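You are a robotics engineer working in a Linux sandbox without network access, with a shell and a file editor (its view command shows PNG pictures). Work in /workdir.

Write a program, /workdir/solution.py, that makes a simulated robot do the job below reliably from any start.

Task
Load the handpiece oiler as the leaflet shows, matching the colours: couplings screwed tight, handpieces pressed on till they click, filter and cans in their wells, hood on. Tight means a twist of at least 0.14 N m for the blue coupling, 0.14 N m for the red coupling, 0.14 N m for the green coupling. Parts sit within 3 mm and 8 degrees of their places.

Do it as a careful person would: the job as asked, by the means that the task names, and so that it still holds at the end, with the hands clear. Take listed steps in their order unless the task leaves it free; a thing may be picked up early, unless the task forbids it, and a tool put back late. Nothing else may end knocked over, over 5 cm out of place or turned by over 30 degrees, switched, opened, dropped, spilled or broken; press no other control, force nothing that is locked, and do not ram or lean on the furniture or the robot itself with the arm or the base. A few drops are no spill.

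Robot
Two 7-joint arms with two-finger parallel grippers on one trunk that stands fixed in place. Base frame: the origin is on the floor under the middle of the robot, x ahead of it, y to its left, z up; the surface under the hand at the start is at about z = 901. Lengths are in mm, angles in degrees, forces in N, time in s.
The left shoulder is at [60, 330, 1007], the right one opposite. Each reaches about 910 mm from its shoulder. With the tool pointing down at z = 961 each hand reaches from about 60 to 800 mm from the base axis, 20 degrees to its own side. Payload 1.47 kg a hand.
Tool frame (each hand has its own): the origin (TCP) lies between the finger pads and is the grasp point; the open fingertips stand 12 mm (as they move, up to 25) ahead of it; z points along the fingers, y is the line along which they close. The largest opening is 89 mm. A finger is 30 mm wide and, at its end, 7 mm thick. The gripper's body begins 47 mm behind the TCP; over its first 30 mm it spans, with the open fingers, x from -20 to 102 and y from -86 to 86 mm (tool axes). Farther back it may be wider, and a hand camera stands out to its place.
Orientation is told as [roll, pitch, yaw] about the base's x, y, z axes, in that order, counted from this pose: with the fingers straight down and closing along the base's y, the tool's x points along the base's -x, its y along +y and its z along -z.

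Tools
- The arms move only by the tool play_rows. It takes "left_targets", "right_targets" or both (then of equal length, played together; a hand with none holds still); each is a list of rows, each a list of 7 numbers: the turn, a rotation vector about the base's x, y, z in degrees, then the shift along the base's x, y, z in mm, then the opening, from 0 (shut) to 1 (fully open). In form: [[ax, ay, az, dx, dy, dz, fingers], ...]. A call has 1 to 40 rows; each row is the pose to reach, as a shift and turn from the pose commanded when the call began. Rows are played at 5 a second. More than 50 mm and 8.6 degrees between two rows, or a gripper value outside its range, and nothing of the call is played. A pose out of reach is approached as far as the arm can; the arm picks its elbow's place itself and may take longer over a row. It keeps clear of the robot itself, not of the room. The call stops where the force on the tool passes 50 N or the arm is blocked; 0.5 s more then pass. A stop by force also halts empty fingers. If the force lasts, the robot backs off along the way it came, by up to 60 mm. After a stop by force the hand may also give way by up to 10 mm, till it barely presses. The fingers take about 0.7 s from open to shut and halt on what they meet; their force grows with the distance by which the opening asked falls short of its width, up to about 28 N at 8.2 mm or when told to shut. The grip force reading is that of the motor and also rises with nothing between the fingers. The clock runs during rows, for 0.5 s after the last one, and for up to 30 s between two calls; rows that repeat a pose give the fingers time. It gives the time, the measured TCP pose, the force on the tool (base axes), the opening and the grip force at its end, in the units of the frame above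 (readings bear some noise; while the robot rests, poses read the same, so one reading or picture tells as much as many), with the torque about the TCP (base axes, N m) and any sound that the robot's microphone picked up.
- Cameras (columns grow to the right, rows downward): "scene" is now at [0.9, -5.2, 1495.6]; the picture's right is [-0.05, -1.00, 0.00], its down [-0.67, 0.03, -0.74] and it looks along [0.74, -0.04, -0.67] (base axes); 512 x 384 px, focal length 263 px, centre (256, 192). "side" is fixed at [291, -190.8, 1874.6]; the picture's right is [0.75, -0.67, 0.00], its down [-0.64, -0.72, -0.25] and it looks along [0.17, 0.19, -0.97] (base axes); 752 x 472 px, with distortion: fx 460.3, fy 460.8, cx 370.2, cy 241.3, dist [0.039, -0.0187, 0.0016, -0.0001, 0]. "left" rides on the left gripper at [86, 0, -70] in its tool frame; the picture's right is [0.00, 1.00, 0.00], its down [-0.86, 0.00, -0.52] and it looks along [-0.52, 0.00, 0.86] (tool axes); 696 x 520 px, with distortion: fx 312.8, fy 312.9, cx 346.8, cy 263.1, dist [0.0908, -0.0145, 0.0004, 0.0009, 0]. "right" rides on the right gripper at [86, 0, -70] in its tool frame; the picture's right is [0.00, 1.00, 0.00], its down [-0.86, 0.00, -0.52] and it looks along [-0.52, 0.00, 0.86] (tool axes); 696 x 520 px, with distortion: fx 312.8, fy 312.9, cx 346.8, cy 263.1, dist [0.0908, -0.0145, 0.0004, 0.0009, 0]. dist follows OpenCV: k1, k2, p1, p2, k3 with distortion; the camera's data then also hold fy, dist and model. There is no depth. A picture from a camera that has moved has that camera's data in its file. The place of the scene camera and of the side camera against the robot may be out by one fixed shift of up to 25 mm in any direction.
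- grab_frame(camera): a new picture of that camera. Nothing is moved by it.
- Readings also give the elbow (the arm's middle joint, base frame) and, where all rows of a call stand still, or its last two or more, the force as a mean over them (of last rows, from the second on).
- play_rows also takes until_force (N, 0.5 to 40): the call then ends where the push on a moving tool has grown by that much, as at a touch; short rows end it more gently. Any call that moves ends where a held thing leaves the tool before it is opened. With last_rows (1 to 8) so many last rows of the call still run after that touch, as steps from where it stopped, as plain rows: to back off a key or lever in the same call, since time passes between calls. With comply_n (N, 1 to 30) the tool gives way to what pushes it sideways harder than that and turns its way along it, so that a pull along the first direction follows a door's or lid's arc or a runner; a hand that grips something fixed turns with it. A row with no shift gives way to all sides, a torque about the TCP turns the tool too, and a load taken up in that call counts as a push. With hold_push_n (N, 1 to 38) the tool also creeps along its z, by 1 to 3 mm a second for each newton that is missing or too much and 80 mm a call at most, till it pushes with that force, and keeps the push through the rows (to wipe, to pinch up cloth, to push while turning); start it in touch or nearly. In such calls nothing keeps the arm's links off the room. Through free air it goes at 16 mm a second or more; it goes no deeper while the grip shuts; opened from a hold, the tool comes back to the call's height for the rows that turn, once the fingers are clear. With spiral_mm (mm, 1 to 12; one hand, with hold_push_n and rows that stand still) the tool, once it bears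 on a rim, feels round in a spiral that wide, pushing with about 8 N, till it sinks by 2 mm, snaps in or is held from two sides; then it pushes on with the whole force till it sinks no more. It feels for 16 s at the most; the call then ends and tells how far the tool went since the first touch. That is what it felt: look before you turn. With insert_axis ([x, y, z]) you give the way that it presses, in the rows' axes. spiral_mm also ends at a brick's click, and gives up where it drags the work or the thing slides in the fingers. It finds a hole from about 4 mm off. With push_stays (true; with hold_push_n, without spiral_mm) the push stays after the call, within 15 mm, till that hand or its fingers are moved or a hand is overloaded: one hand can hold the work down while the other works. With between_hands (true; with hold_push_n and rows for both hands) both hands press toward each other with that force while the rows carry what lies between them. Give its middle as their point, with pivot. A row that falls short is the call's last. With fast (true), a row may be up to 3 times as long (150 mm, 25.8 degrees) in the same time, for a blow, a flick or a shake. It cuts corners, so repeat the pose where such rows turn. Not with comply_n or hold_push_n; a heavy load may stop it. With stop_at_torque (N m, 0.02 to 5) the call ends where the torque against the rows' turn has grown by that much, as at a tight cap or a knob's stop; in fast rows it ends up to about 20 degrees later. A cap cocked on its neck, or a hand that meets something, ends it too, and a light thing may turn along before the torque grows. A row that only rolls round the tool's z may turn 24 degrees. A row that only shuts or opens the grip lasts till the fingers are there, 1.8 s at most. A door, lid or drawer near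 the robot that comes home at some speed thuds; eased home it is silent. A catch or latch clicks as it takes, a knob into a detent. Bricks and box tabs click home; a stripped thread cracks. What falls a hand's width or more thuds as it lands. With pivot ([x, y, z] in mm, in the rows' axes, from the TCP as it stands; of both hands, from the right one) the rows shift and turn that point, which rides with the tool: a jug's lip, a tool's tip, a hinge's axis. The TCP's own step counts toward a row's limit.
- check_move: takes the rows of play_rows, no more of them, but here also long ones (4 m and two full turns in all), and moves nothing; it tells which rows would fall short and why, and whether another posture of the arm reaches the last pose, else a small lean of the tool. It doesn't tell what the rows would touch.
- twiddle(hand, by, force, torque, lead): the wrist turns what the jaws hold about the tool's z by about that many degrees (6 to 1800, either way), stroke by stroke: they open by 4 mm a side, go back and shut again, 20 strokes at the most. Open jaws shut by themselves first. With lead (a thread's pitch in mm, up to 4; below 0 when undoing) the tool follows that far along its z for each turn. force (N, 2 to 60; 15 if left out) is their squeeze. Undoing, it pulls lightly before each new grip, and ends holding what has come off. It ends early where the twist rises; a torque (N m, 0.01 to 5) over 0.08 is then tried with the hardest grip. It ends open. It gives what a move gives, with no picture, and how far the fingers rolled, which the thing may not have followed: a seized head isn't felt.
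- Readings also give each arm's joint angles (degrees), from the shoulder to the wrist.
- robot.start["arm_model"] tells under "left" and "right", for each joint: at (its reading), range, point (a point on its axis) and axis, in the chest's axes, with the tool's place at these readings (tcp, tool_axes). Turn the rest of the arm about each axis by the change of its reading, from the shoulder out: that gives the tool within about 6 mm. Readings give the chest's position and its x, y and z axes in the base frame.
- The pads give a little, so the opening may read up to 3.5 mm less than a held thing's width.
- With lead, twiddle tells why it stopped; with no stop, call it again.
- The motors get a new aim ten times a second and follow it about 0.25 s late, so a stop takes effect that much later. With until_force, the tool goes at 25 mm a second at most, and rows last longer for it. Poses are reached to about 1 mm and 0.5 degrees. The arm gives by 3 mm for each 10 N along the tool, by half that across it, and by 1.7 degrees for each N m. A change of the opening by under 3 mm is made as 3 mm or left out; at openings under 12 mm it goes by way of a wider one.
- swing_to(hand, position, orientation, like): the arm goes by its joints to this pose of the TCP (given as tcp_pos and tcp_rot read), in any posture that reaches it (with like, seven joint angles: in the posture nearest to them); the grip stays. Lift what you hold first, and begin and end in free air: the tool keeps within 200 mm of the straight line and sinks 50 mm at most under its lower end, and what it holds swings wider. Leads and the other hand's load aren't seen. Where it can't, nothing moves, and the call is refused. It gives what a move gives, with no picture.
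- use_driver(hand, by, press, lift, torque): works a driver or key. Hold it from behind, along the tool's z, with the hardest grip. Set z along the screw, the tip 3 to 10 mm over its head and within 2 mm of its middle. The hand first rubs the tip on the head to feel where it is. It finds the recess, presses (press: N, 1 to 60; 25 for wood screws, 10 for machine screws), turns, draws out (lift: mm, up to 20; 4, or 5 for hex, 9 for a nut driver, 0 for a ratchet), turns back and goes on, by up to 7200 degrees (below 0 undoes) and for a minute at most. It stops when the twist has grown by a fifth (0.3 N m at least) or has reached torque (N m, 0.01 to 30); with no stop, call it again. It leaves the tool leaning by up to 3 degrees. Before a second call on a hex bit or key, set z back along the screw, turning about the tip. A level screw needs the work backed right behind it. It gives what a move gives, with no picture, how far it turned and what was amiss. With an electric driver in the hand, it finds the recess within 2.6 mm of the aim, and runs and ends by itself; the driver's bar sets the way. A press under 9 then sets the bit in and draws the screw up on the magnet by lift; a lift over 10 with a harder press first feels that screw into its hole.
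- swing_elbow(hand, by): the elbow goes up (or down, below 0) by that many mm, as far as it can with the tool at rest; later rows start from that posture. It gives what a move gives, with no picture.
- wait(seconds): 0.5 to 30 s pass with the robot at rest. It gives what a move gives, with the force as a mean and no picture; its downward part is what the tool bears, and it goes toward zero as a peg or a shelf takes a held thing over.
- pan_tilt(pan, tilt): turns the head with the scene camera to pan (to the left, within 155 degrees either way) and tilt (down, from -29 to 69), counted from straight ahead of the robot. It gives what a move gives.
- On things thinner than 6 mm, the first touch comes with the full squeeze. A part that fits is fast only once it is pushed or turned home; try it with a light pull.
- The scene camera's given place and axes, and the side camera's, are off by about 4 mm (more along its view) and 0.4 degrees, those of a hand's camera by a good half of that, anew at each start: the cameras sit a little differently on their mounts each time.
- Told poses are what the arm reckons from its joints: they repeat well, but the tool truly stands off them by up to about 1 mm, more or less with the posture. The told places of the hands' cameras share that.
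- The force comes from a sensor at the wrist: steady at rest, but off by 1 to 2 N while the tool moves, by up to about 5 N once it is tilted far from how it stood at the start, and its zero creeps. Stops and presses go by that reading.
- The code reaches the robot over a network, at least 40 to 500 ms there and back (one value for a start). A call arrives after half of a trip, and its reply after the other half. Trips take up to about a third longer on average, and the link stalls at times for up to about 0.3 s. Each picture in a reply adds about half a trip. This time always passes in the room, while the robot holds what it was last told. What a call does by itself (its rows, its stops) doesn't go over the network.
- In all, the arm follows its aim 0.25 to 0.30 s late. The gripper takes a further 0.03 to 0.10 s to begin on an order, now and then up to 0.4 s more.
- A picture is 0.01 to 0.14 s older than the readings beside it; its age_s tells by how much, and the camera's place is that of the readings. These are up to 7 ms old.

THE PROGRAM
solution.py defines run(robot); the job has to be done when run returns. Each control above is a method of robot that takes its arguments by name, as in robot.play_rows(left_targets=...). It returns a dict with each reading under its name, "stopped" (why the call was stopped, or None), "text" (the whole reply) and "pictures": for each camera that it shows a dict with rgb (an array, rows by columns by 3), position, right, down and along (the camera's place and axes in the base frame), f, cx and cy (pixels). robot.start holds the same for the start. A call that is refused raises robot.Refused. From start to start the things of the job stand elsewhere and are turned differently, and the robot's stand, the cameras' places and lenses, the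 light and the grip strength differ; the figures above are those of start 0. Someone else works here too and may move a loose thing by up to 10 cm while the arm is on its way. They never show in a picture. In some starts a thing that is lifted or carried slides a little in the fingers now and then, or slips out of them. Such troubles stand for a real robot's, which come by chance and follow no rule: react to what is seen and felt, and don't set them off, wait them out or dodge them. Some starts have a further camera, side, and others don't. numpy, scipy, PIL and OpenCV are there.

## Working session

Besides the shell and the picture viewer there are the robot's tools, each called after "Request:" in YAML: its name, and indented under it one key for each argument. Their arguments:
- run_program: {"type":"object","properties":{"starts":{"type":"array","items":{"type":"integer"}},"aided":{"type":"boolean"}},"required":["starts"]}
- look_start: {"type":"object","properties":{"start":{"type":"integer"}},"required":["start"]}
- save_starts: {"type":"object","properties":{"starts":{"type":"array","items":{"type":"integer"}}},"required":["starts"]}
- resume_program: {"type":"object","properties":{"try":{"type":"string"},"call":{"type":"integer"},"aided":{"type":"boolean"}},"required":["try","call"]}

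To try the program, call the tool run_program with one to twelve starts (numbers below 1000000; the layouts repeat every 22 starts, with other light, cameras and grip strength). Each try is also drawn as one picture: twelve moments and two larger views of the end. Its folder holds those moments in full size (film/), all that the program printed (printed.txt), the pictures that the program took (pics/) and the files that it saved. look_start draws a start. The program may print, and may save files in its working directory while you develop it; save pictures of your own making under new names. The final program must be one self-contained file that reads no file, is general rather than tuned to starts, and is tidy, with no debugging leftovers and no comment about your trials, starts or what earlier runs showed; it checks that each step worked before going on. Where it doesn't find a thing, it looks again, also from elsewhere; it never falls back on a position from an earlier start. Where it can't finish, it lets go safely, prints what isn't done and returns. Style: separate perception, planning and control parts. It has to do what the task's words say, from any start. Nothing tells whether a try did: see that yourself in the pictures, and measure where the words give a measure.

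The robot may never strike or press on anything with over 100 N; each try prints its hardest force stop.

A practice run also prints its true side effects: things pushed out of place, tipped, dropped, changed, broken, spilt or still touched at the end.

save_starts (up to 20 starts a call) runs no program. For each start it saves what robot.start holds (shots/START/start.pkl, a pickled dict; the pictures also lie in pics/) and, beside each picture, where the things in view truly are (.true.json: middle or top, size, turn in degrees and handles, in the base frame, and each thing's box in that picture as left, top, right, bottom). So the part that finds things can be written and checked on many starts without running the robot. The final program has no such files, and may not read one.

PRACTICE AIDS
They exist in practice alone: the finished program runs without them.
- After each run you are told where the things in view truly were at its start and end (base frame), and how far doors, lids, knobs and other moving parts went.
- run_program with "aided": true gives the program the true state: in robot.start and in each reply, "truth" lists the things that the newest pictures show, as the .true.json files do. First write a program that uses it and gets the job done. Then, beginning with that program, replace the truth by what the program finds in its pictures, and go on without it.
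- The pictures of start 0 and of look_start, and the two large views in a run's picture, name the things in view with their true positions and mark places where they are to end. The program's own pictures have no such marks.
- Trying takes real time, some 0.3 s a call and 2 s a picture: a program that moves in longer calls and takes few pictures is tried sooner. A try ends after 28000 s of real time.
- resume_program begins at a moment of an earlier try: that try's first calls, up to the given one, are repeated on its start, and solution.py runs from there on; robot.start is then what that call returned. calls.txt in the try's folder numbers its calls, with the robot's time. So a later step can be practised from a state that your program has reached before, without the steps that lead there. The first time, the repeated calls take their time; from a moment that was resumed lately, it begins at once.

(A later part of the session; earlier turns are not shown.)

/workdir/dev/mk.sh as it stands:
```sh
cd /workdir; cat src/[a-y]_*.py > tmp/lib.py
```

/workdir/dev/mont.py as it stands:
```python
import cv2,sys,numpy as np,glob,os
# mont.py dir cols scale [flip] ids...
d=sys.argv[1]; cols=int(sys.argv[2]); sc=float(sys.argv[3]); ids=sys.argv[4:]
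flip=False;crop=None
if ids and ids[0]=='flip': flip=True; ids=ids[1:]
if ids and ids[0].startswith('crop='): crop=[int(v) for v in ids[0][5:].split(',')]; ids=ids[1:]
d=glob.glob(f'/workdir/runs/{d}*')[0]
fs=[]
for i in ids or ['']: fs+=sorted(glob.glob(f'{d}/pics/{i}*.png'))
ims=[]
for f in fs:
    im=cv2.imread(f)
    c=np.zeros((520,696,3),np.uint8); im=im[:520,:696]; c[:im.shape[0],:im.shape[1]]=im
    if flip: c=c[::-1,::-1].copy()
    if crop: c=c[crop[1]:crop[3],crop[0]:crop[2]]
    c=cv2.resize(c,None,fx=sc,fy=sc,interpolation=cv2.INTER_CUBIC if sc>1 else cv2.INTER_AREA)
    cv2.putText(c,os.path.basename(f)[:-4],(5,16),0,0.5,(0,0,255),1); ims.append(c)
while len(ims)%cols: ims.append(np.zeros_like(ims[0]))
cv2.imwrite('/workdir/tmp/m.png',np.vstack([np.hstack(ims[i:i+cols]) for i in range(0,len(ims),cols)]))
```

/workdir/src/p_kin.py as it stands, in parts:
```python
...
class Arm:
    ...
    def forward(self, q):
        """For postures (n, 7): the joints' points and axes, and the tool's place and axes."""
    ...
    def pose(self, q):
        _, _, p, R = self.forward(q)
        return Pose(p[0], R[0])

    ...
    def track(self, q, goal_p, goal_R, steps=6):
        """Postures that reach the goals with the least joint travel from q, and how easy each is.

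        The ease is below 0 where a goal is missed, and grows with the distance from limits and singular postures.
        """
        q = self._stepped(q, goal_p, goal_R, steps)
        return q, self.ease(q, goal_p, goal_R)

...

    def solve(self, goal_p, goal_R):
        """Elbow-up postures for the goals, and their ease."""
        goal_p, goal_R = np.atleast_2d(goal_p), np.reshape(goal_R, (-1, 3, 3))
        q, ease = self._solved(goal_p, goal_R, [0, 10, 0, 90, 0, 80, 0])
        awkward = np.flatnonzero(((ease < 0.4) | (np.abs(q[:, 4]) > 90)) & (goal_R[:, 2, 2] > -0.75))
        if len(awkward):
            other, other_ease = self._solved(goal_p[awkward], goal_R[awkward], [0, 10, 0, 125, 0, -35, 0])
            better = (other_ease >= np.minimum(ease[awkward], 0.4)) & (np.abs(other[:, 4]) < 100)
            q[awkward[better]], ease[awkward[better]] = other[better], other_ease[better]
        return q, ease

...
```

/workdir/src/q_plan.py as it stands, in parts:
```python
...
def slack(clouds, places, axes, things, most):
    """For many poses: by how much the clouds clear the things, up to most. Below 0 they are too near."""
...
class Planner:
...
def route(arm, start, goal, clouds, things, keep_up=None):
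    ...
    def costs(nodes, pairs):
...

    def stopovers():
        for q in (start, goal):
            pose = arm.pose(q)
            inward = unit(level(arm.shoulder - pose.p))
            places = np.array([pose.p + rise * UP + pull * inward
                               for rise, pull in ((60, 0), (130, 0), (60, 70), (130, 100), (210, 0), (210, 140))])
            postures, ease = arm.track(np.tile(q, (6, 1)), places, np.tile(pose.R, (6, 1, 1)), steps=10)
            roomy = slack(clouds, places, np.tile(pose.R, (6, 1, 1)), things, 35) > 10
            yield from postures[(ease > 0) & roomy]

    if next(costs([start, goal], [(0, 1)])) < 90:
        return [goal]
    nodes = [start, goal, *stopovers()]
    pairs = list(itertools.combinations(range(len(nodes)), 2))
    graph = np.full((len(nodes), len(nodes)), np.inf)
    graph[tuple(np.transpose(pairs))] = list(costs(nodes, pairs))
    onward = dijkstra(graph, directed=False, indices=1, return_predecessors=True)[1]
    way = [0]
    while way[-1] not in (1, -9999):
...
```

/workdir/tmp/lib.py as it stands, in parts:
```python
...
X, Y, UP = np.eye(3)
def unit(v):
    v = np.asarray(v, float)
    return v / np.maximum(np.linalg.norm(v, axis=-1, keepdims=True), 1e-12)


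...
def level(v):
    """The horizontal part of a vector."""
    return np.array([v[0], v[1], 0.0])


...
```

View /workdir/start0/pics/000_scene.png

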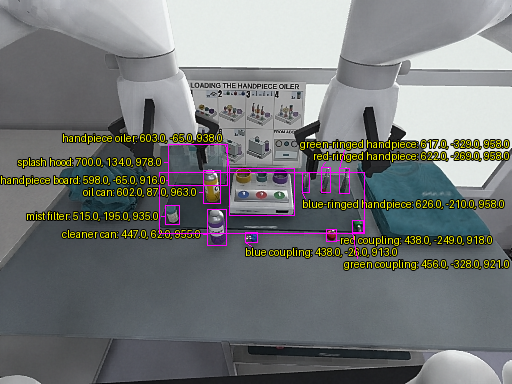

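```bash
cd /workdir && ls runs runs/010_start0 runs/010_start0/pics | head -80; cat runs/010_start0/log.txt | tail -30; cat runs/010_start0/printed.txt | tail -20
```

```text
runs:
003_start13
004_start13
005_start0
006_start1
006_start10
006_start12
006_start14
006_start15
006_start16
006_start18
006_start2
006_start20
006_start3
006_start5
006_start8
007_start0
008_start0
009_start0
010_start0

runs/010_start0:
cal.pkl
calls.txt
film
film.png
log.pkl
log.txt
pics
printed.txt
solution.py

runs/010_start0/pics:
121_left.json
121_left.png
122_right.json
122_right.png
127_left.json
127_left.png
129_left.json
129_left.png
131_left.json
131_left.png
133_left.json
133_left.png
136_right.json
136_right.png
139_right.json
139_right.png
141_right.json
141_right.png
143_right.json
143_right.png
148_left.json
148_left.png
154_right.json
154_right.png
159_right.json
159_right.png
163_right.json
163_right.png
169_right.json
169_right.png
blue coupling [441.3 -41.3 911.7] 0.8660630501746739
red coupling [852.2 112.8 915.5] 0.010669530861186957
green coupling [ 472.3 -326.1  920.9] 0.952857408708739
blue-ringed handpiece [ 624.5 -208.7  911.8] 0.7701328387978861
red-ringed handpiece [590.  -13.4 913.5] 0.0
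green-ringed handpiece [ 614.7 -331.2  911.3] 0.7487269498775155
mist filter [516.1 195.7 907.9] 0.7856237094972658
277.9 left swing err [-0.5 -0.3  0.5] 0.31 [-3.  -0.   2.8  0.   0.3  0.2 -0.4] 
279.8 left swing err [ 0.   0.4 -0.4] 0.15 [-1.2 -0.   1.5  0.1 -0.4 -0.5 -0.1] 
282.0 left swing err [-0.5  0.1  0.4] 0.22 [ 0.5 -0.1 -0.4  0.  -0.3 -0.1  0.2] 
284.8 left swing err [-0.5  0.5  0.3] 0.18 [ 0.7 -0.1 -0.4  0.  -0.4 -0.1  0.4] 
287.8 right swing err [ 0.4 -0.7  0. ] 0.14 [-1.8 -0.   1.5  0.1  0.1 -0.1 -0.3] 
290.2 right swing err [ 0.3 -0.7  0.1] 0.14 [ 6.   0.1 -6.4 -0.1  0.4  0.2 -0.4] 
291.6 r rows at [562.1, -137.4, 1050.2] [-0.2, -35.1, 85.5] F [0.7, -0.3, 0.1] [0.03, 0.08, 0.08] gap 88.8 0.0  
294.3 r rows at [561.9, -136.8, 1130.6] [0.3, -34.7, 85.3] F [0.2, -0.1, -0.4] [0.05, 0.02, 0.02] gap 88.8 0.0  
298.8 right swing err [-0.1  0.  -0.6] 0.14 [-2.6  0.2  3.2 -0.4 -0.8  0.6  0.5] 
300.0 r rows at [500.8, 4.4, 1051.1] [-0.1, -35.0, -44.9] F [0.2, -0.5, 0.1] [0.07, 0.03, 0.0] gap 88.8 0.1  
301.6 r rows at [500.6, 4.3, 1129.8] [0.3, -35.2, -44.5] F [0.0, -0.5, -0.3] [0.06, -0.03, 0.03] gap 88.8 0.1  
304.9 right swing err [ 0.4 -0.2 -0.2] 0.25 [-0.3  0.   0.4  0.  -0.1 -0.2 -0.2] 
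306.7 r rows at [571.8, -62.3, 1104.6] [-0.1, 0.1, 175.4] F [0.6, -0.2, 0.0] [0.03, 0.09, 0.0] gap 0.0 22.7  
311.0 r rows at [572.6, -62.7, 1080.4] [-0.1, 0.1, 175.4] F [0.4, -0.2, 0.6] [0.03, 0.06, 0.0] gap 0.0 22.7 stopped in row 16 (right hand): the force on the tool changed by as much as was asked; the commanded pose now lies on the row's line, as far along as the tool got 
top over seat [ 4.4 -0.2 90.9]
313.8 r rows at [573.5, -62.7, 1079.7] [-0.5, 0.9, 175.4] F [0.8, -0.1, 13.0] [0.0, 0.05, 0.0] gap 0.0 22.5  
316.6 r rows at [574.3, -62.5, 1079.3] [-0.7, 1.4, 175.3] F [1.8, -0.4, 22.0] [0.06, 0.03, 0.01] gap 0.0 22.5  
319.4 r rows at [573.5, -62.9, 1078.7] [-0.7, 1.4, 175.3] F [-0.4, -1.5, 26.0] [0.05, 0.1, 0.0] gap 0.0 22.2  {'heard': 'snap'}
321.1 r rows at [521.6, -62.4, 1142.3] [0.8, -1.4, 175.3] F [0.7, 0.1, -0.8] [-0.01, 0.1, 0.01] gap 0.0 22.6  
322.7 r rows at [520.9, -63.3, 1143.4] [0.8, -1.4, 175.2] F [0.2, 0.0, -0.3] [0.01, 0.03, 0.0] gap 30.0 0.0  
325.3 r tw at [520.9, -63.3, 1143.4] [0.8, -1.4, 175.2] F [0.5, -0.2, -0.1] [0.03, 0.07, 0.0] gap 0.0 22.7 the jaws are shut, and hold nothing {'fingers rolled': 0.0, 'strokes': 0}
327.6 r tw at [520.9, -63.3, 1143.4] [0.8, -1.4, 175.2] F [0.2, -0.2, -0.2] [0.04, 0.03, 0.0] gap 0.0 22.4 the jaws are shut, and hold nothing {'fingers rolled': 0.0, 'strokes': 0}
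329.9 r tw at [520.9, -63.3, 1143.4] [0.8, -1.4, 175.2] F [0.2, -0.1, -0.3] [0.02, 0.04, 0.0] gap 0.0 23.0 the jaws are shut, and hold nothing {'fingers rolled': 0.0, 'strokes': 0}
```

```bash
cd /workdir && python3 dev/mont.py 010 2 1 flip 131 141 148 154
```

```text
(no output)
```

View /workdir/tmp/m.png

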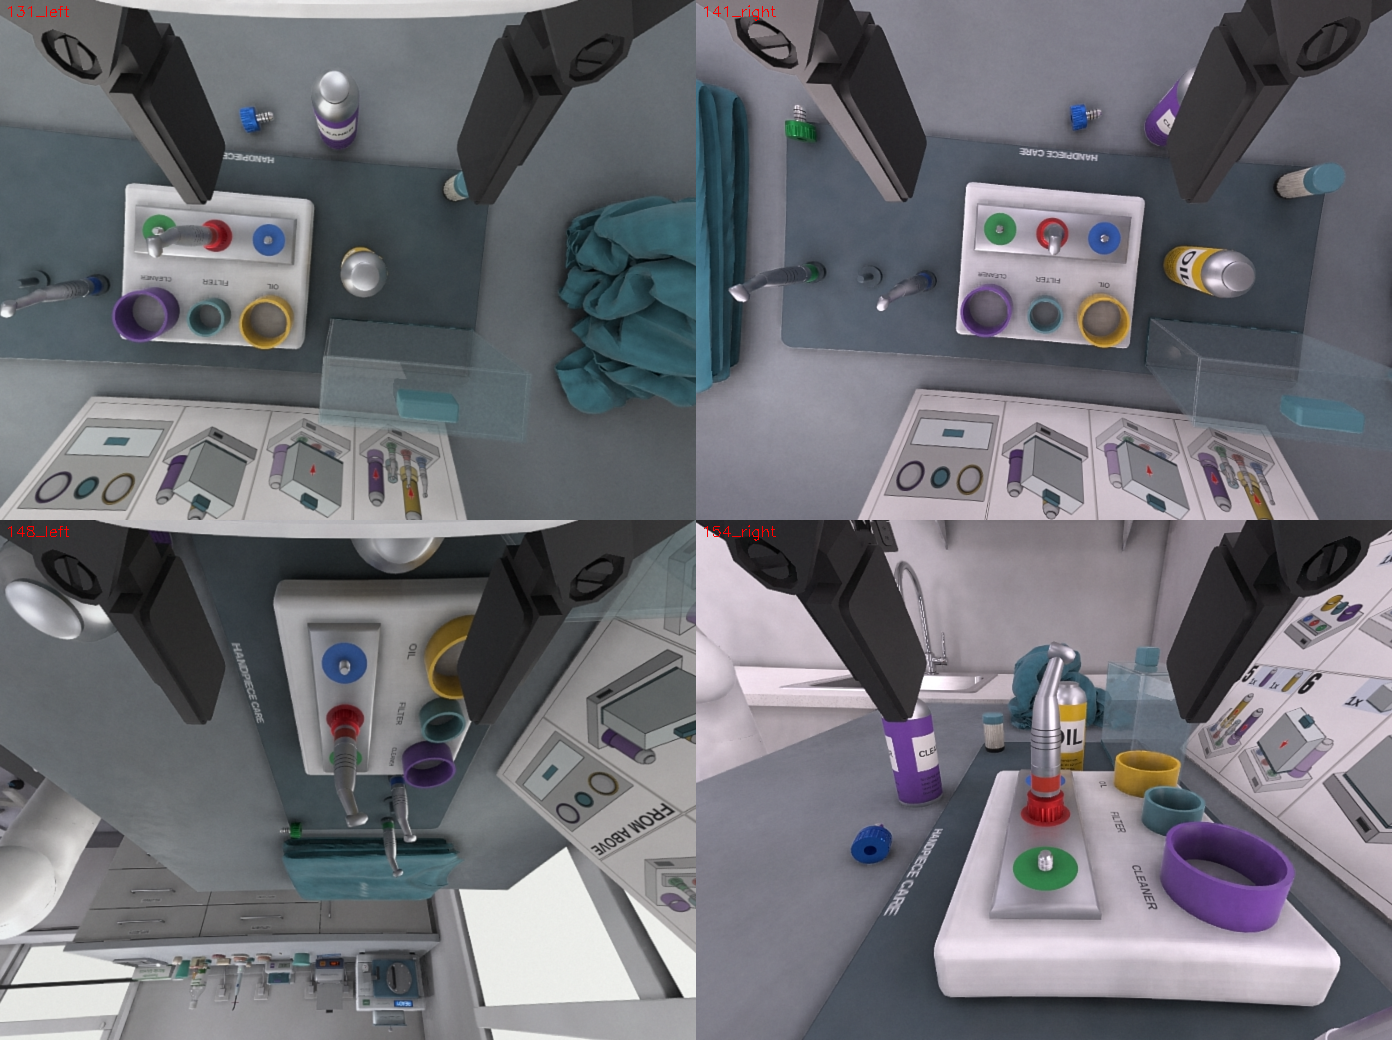

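```bash
cd /workdir && ls runs/003_start13/pics runs/004_start13/pics | grep png | tr '\n' ' '; python3 dev/mont.py 004 5 0.4
```

```text
000_left.png 000_right.png 000_scene.png 000_side.png 000_left.png 000_right.png 000_scene.png 000_side.png 004_right.png 006_right.png 008_right.png 010_right.png 012_right.png 015_right.png 017_right.png 019_right.png 021_right.png 024_right.png 026_right.png 028_right.png 032_left.png 036_left.png 
```

View /workdir/tmp/m.png

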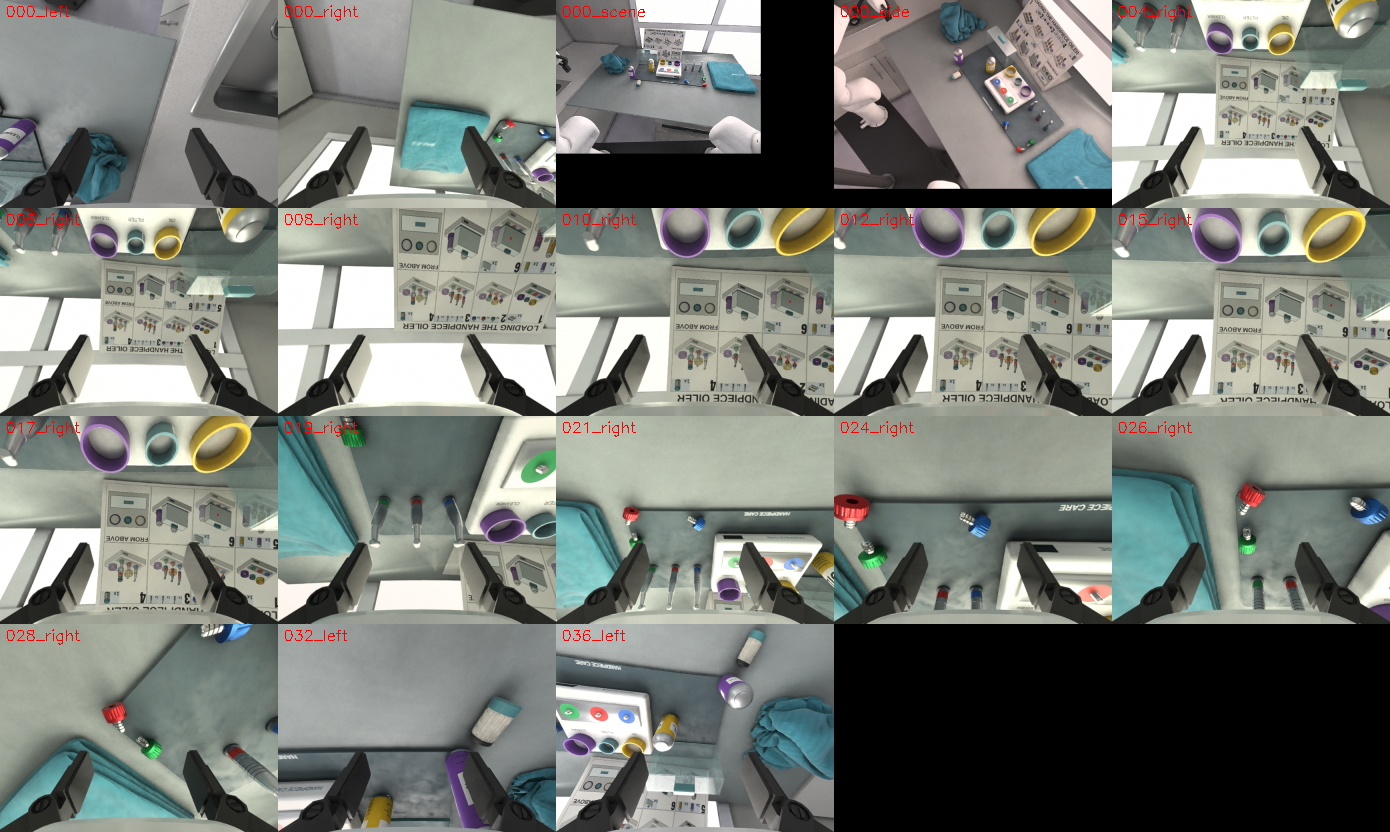

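```bash
cd /workdir && python3 dev/mont.py 004 1 2.4 flip crop=0,0,520,400 012
```

```text
(no output)
```

View /workdir/tmp/m.png

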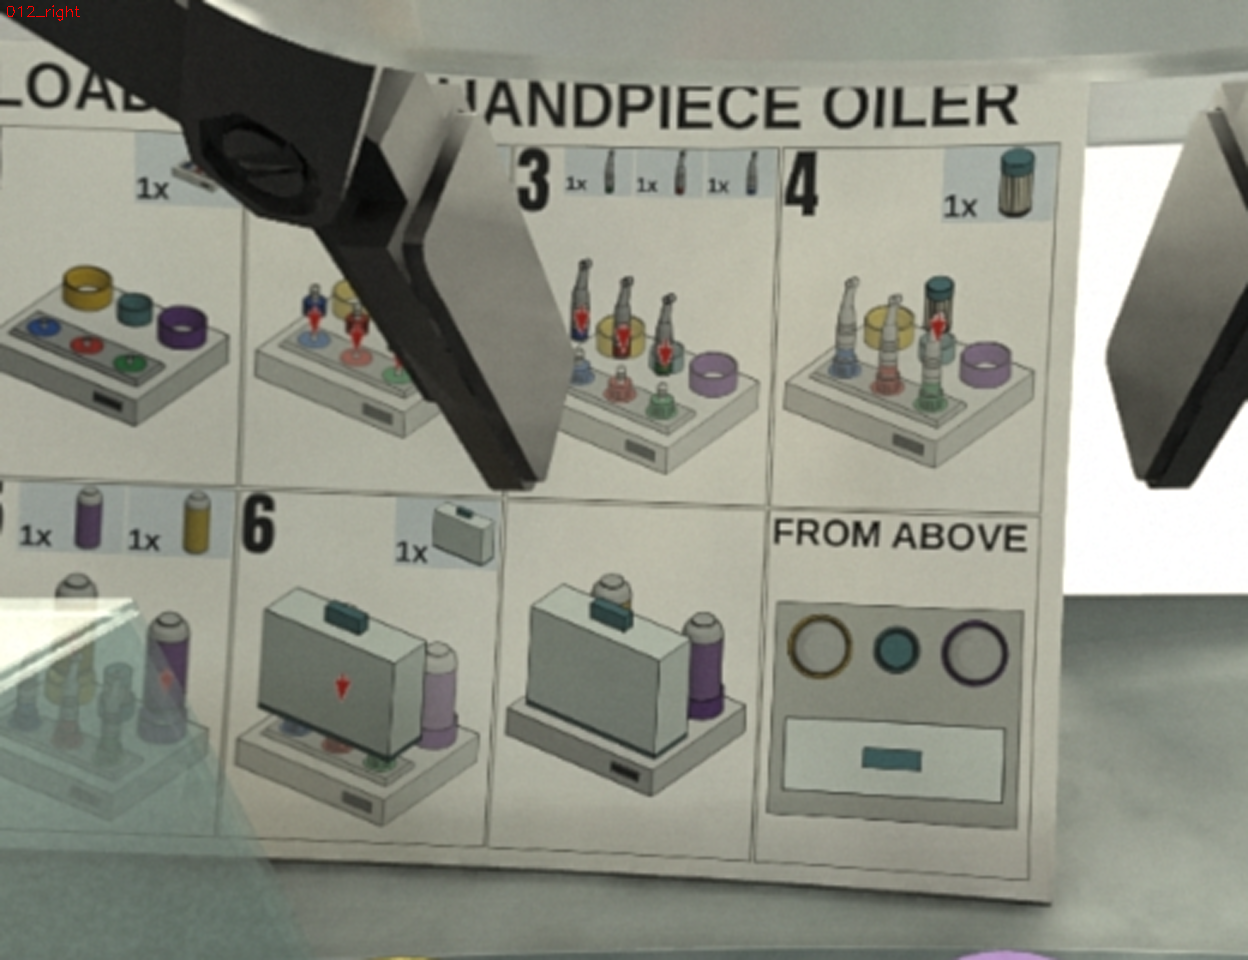

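```bash
cd /workdir && grep -n -A3 -B6 " tw" runs/007_start0/log.txt runs/008_start0/log.txt | cut -c1-260 | sed 's/runs.00._start0.log.txt//' | head -60; tail -30 runs/008_start0/solution.py; head -20 runs/008_start0/calls.txt
```

```text
-76-chest position: [-0.0, 0.2, 1007.0]
-77-chest axes: [[1.0, 0.0, 0.0], [0.0, 1.0, 0.0], [0.0, 0.0, 1.0]]
-78-head pan, tilt: [-2.9, 42.1]
-79-stopped in row 9 (right hand): the force on the tool changed by as much as was asked; the commanded pose now lies on the row's line, as far along as the tool got
-80-base over plate [ 0.5 -1.1  9.7]
-81-100.0 r wait at [569.5, -63.1, 988.1] [0.1, -0.1, 179.9] F [0.7, -2.5, 0.5] [0.02, 0.11, 0.03] gap 23.7 27.0  
:82:149.4 r twiddle at [568.8, -62.8, 986.9] [0.3, 0.3, 179.6] F [0.5, -0.2, -0.1] [0.03, 0.08, 0.0] gap 36.6 0.0  {'fingers rolled': 720.0, 'strokes': 6}
-83-53.1, 1276.0]
-84-right_tcp_pos: [568.8, -62.8, 986.9]
-85-right_tcp_rot: [0.3, 0.3, 179.6]
--
-94-chest axes: [[1.0, 0.0, 0.0], [0.0, 1.0, 0.0], [0.0, 0.0, 1.0]]
-95-head pan, tilt: [-2.9, 42.1]
-96-fingers rolled: 720.0
-97-strokes: 6
-98-base over plate [ 0.  -0.8  8.4]
-99-{'name': 'red coupling', 'centre': [568.0, -63.0, 969.0], 'size': [24.0, 24.0, 32.0], 'yaw': 125.0, 'tilt': 0, 'foot_top_z': [953.0, 985.0]}
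:100:196.8 r twiddle at [568.0, -62.7, 986.1] [0.9, 0.4, -165.0] F [0.2, 0.0, 0.2] [0.01, 0.04, 0.0] gap 35.5 0.0 the twist at the wrist rose to the torque asked for {'fingers rolled': 568.0, 'strokes': 6}
-101-_rot: [0.9, 0.4, -165.0]
-102-right_force: [0.2, 0.0, 0.2]
-103-right_mean force: [0.39, -0.09, -0.12]
--
-108-right_elbow: [196.1, -271.0, 1265.2]
-109-chest position: [-0.0, 0.2, 1007.0]
-110-chest axes: [[1.0, 0.0, 0.0], [0.0, 1.0, 0.0], [0.0, 0.0, 1.0]]
-111-head pan, tilt: [-2.9, 42.1]
-112-fingers rolled: 568.0
-113-strokes: 6
:114:stopped: the twist at the wrist rose to the torque asked for
-115-base over plate [-0.8 -0.7  7.6]
-116-{'name': 'red coupling', 'centre': [568.0, -63.0, 967.0], 'size': [24.0, 24.0, 32.0], 'yaw': -90.0, 'tilt': 0, 'foot_top_z': [951.0, 984.0]}
-117-198.6 r rows at [568.0, -62.7, 986.1] [0.9, 0.4, -165.0] F [0.5, -0.3, -0.1] [0.05, 0.06, 0.0] gap 49.6 0.0  
            for x,y,l in((400,330,45),(400,70,45),(540,70,35),(540,330,35)):
                s.swing(h,Pose([x,sg*y,1170],tool_down(0,l))); V.append(s.view(h,'survey'))
            s.swing(h,park(sg)); s.mount[h]=find_mount(V)[0]
            for v in V: v.ride_on(v.told@s.told[h].inv(),s.mount[h],88.8)
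            s.V+=V
        s.O,s.sc=find_oiler(s.V,901); print('oiler',s.O.p,azimuth(s.O.x),s.sc)
        s.oiler=Thing('oiler','oiler',[x.scaled(s.sc) for x in OILER_MARKS+OILER_BODY],s.O); known=[s.oiler]
        s.P={p.name:p for p in make_parts(s.sc)}
        for part in sorted(s.P.values(),key=lambda p:['can','hood','coupling','handpiece','filter'].index(p.kind)):
            part.pose,m=find_part(s.V,part,known,[s.O.p[2]-4],lambda p:s.O.local(p)[:,0]<230); known.append(part); print(part.name,part.pose.p,m)
    def exact(s,h,P,**k):
        s.move(h,P,**k)
        for i in range(3):
            C=s.pose(h); print('   err',np.round((C.p-P.p)*100),'%.2f'%C.angle_to(P))
            if norm(C.p-P.p)<.25 and C.angle_to(P)<.15: break
            s.move(h,P)
    def grip(s,h,gap,n=2):
        s.open[h]=gap/88.8; return s.rows(h,[[0]*6+[s.open[h]]]*n)
    def refit(s,h,part):
        v=s.view(h,part.name); others=[s.oiler]+[p for p in s.P.values() if p is not part]
        part.pose,f=refine_part([(w,w.past(others,part.colour)) for w in [v]+s.V[4:]],part,part.pose); print('refit',part.pose.p,f)
def run(robot):
    b=C(robot); h='right'; b.open[h]=0; b.mount={}
    b.say(h,'start')
    for f in(8,14,20,26,32,38):
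        b.rows(h,[[0]*7]*10,hold_push_n=f); t=b.last['text']; print(f,t[t.index('head pan'):])
        if 'click' in t: break
    b.grab(h); print(b.T['red-ringed handpiece'])
    for i in range(4): b.rows(h,[[0,0,0,0,0,1,0],[0,0,0,0,0,2,0]]+[[0,0,0,0,0,2,0]]*3,until_force=4)
    b.grab(h); print(b.T['red-ringed handpiece'])
1 3.7 s swing_to
2 7.3 s swing_to
3 9.2 s swing_to
4 9.5 s grab_frame
5 11.9 s swing_to
6 12.1 s grab_frame
7 14.5 s swing_to
8 14.8 s grab_frame
9 17.8 s swing_to
10 18.0 s grab_frame
11 20.2 s swing_to
12 22.5 s swing_to
13 22.7 s grab_frame
14 25.3 s swing_to
15 25.5 s grab_frame
16 27.9 s swing_to
17 28.1 s grab_frame
18 30.9 s swing_to
19 31.2 s grab_frame
20 33.2 s swing_to
```

```bash
cd /workdir && python3 - <<'E'
import re
p='src/p_kin.py'; s=open(p).read()
s=s.replace("""            better = (other_ease >= np.minimum(ease[awkward], 0.4)) & (np.abs(other[:, 4]) < 100)
""","""            bent, other_bent = (np.abs(a[:, 4]) + np.abs(a[:, 5] - 80) for a in (q[awkward], other))
            better = np.where(ease[awkward] < 0, other_bent < 200, (other_ease >= 0) & (other_bent < bent))
""").replace("((ease < 0.4) | (np.abs(q[:, 4]) > 90))","((ease < 0) | (np.abs(q[:, 4]) > 90))")
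open(p,'w').write(s)
p='src/q_plan.py'; s=open(p).read()
old=s[s.index("    def stopovers():"):s.index("    if next(costs(")]
new='''    def stopovers():
        ends = arm.forward([start, goal])[2]
        for share in (0, 1, 0.35, 0.65):
            q, place = start + share * (goal - start), ends[0] + share * (ends[1] - ends[0])
            inward = unit(level(arm.shoulder - place))
            shifts = ((60, 0), (130, 0), (60, 70), (130, 100), (210, 0), (210, 140))[::1 if share in (0, 1) else 3]
            places = np.array([place + rise * UP + pull * inward for rise, pull in shifts])
            axes = np.tile(arm.pose(q).R, (len(places), 1, 1))
            postures, ease = arm.track(np.tile(q, (len(places), 1)), places, axes, steps=10)
            yield from postures[(ease > -0.5) & arm.allows(postures) & (slack(clouds, places, axes, things, 35) > 10)]

'''
s=s.replace(old,new)
open(p,'w').write(s)
p='src/p_kin.py'; s=open(p).read()
s=s.replace("""    def solve(self, goal_p, goal_R):""","""    def allows(self, q):
        return ((q > self.low + 3) & (q < self.high - 3)).all(1)

    def solve(self, goal_p, goal_R):""")
open(p,'w').write(s)
E
sh dev/mk.sh; export OMP_NUM_THREADS=1; (python3 dev/t_plan.py 0 1 2 3 5 8 10 > tmp/a.txt 2>&1 &  python3 dev/t_plan.py 12 14 15 16 18 20 > tmp/b.txt 2>&1; wait); cat tmp/a.txt tmp/b.txt | cut -c1-420
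```

```text
0 [604. -65. 909.] 2 25 bco:[r0/-80>0/42 2.2 r1][l10/-137>80/25 1.2 r2] sr0/0*120(array([-165.,   18.,    4.]), 100)
1 [597. -21. 901.] 2 22 rco:[r0/165>0/142 2.0 r3][r29/52>59/-87 0.8 r2] sr0/0*120(array([ 121., -253.,   12.]), -105)
2 [611.  71. 899.] 2 33 bco:[l0/-17>0/44 2.3 r1][r10/134>80/-26 1.3 r2] sl0/-45*120(array([-120.,  -29.,   12.]), 72) rco:[r0/-41>0/44 2.2 r2][r9/134>80/-11 1.3 r2] sl0/-59*120(array([  83., -294.,   12.]), 49) gco:[r9/17>9/-45 1.9 r2][l9/-135>80/18 1.4 r2] sl0/-59*120(array([ 138., -258.,    5.]), -72) mfi:splash hood[l9/3>9/3 2.4 r3][l9/-3>9/-26 2.2 r2](array([153., 264.,  40.]), 0)
3 [591.  35. 915.] 3 44 bco:[r39/36>39/-37 1.4 r2][l9/-127>80/16 1.5 r2] sl0/-59*120(array([ 147., -260.,    6.]), -54) cca:[l14/-87>0/48 1.8 r3][r9/48>80/-103 2.0 r2](array([ 43., 372.,  16.]), 92)
5 [603.  19. 917.] 3 20
8 [637.  54. 900.] 3 18
10 [615.  78. 906.] 3 24 bco:green handpiece[r9/49>9/49 2.4 r2][r19/9>19/39 1.8 r2][r10/129>80/9 1.3 r1] sl0/-90*60(array([ 111., -239.,   13.]), 99)
12 [640. -39. 902.] 3 24 gco:[r15/179>0/45 1.4 r2][l9/-134>80/39 1.3 r2] sr0/0*120(array([ -16., -255.,   12.]), -1)
14 [662. -96. 910.] 3 28 bco:[r15/-7>15/-135 0.4 r3][l10/-135>80/21 1.3 r2] sr0/0*120(array([  73., -244.,   13.]), -8)
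15 [592. 167. 907.] 4 36 bco:[r0/0>0/127 2.1 r1][r9/127>80/-8 1.3 r2] sl0/-75*60(array([-143., -265.,    5.]), 0) rco:[l21/-41>0/-52 2.2 r1][r10/127>80/-8 1.4 r2] sl0/-45*120(array([-159.,  -69.,    7.]), 139) gco:[r0/-173>0/45 2.3 r1][r10/135>80/-8 1.3 r1] sl0/-59*120(array([-158., -170.,    5.]), -83)
16 [598.  11. 916.] 3 35 bco:[r0/166>0/-44 2.3 r2][r9/135>80/3 1.4 r2] sl0/-59*120(array([ -36., -238.,   13.]), -14) gco:[r0/131>0/44 2.1 r2][l20/-135>70/-26 1.3 r2] sr0/0*120(array([-153., -276.,    6.]), -49)
18 [648. -21. 913.] 2 40 bco:[r9/174>9/45 2.2 r1][r9/135>80/2 1.3 r1] sl0/-59*120(array([-159., -261.,    5.]), -96) rco:[l0/-5>0/-135 2.3 r1][l10/-135>80/17 1.4 r2] sr0/0*120(array([-123.,   67.,   13.]), -6) gco:[r0/102>0/-45 2.0 r2][l10/-135>80/17 1.4 r2] sr0/0*120(array([ -35., -263.,   13.]), 13)
20 [617.  61. 904.] 3 29 gco:[r0/74>0/48 2.4 r1][l9/-131>80/19 1.4 r2] sr0/0*120(array([ -29., -289.,   13.]), -105)
```

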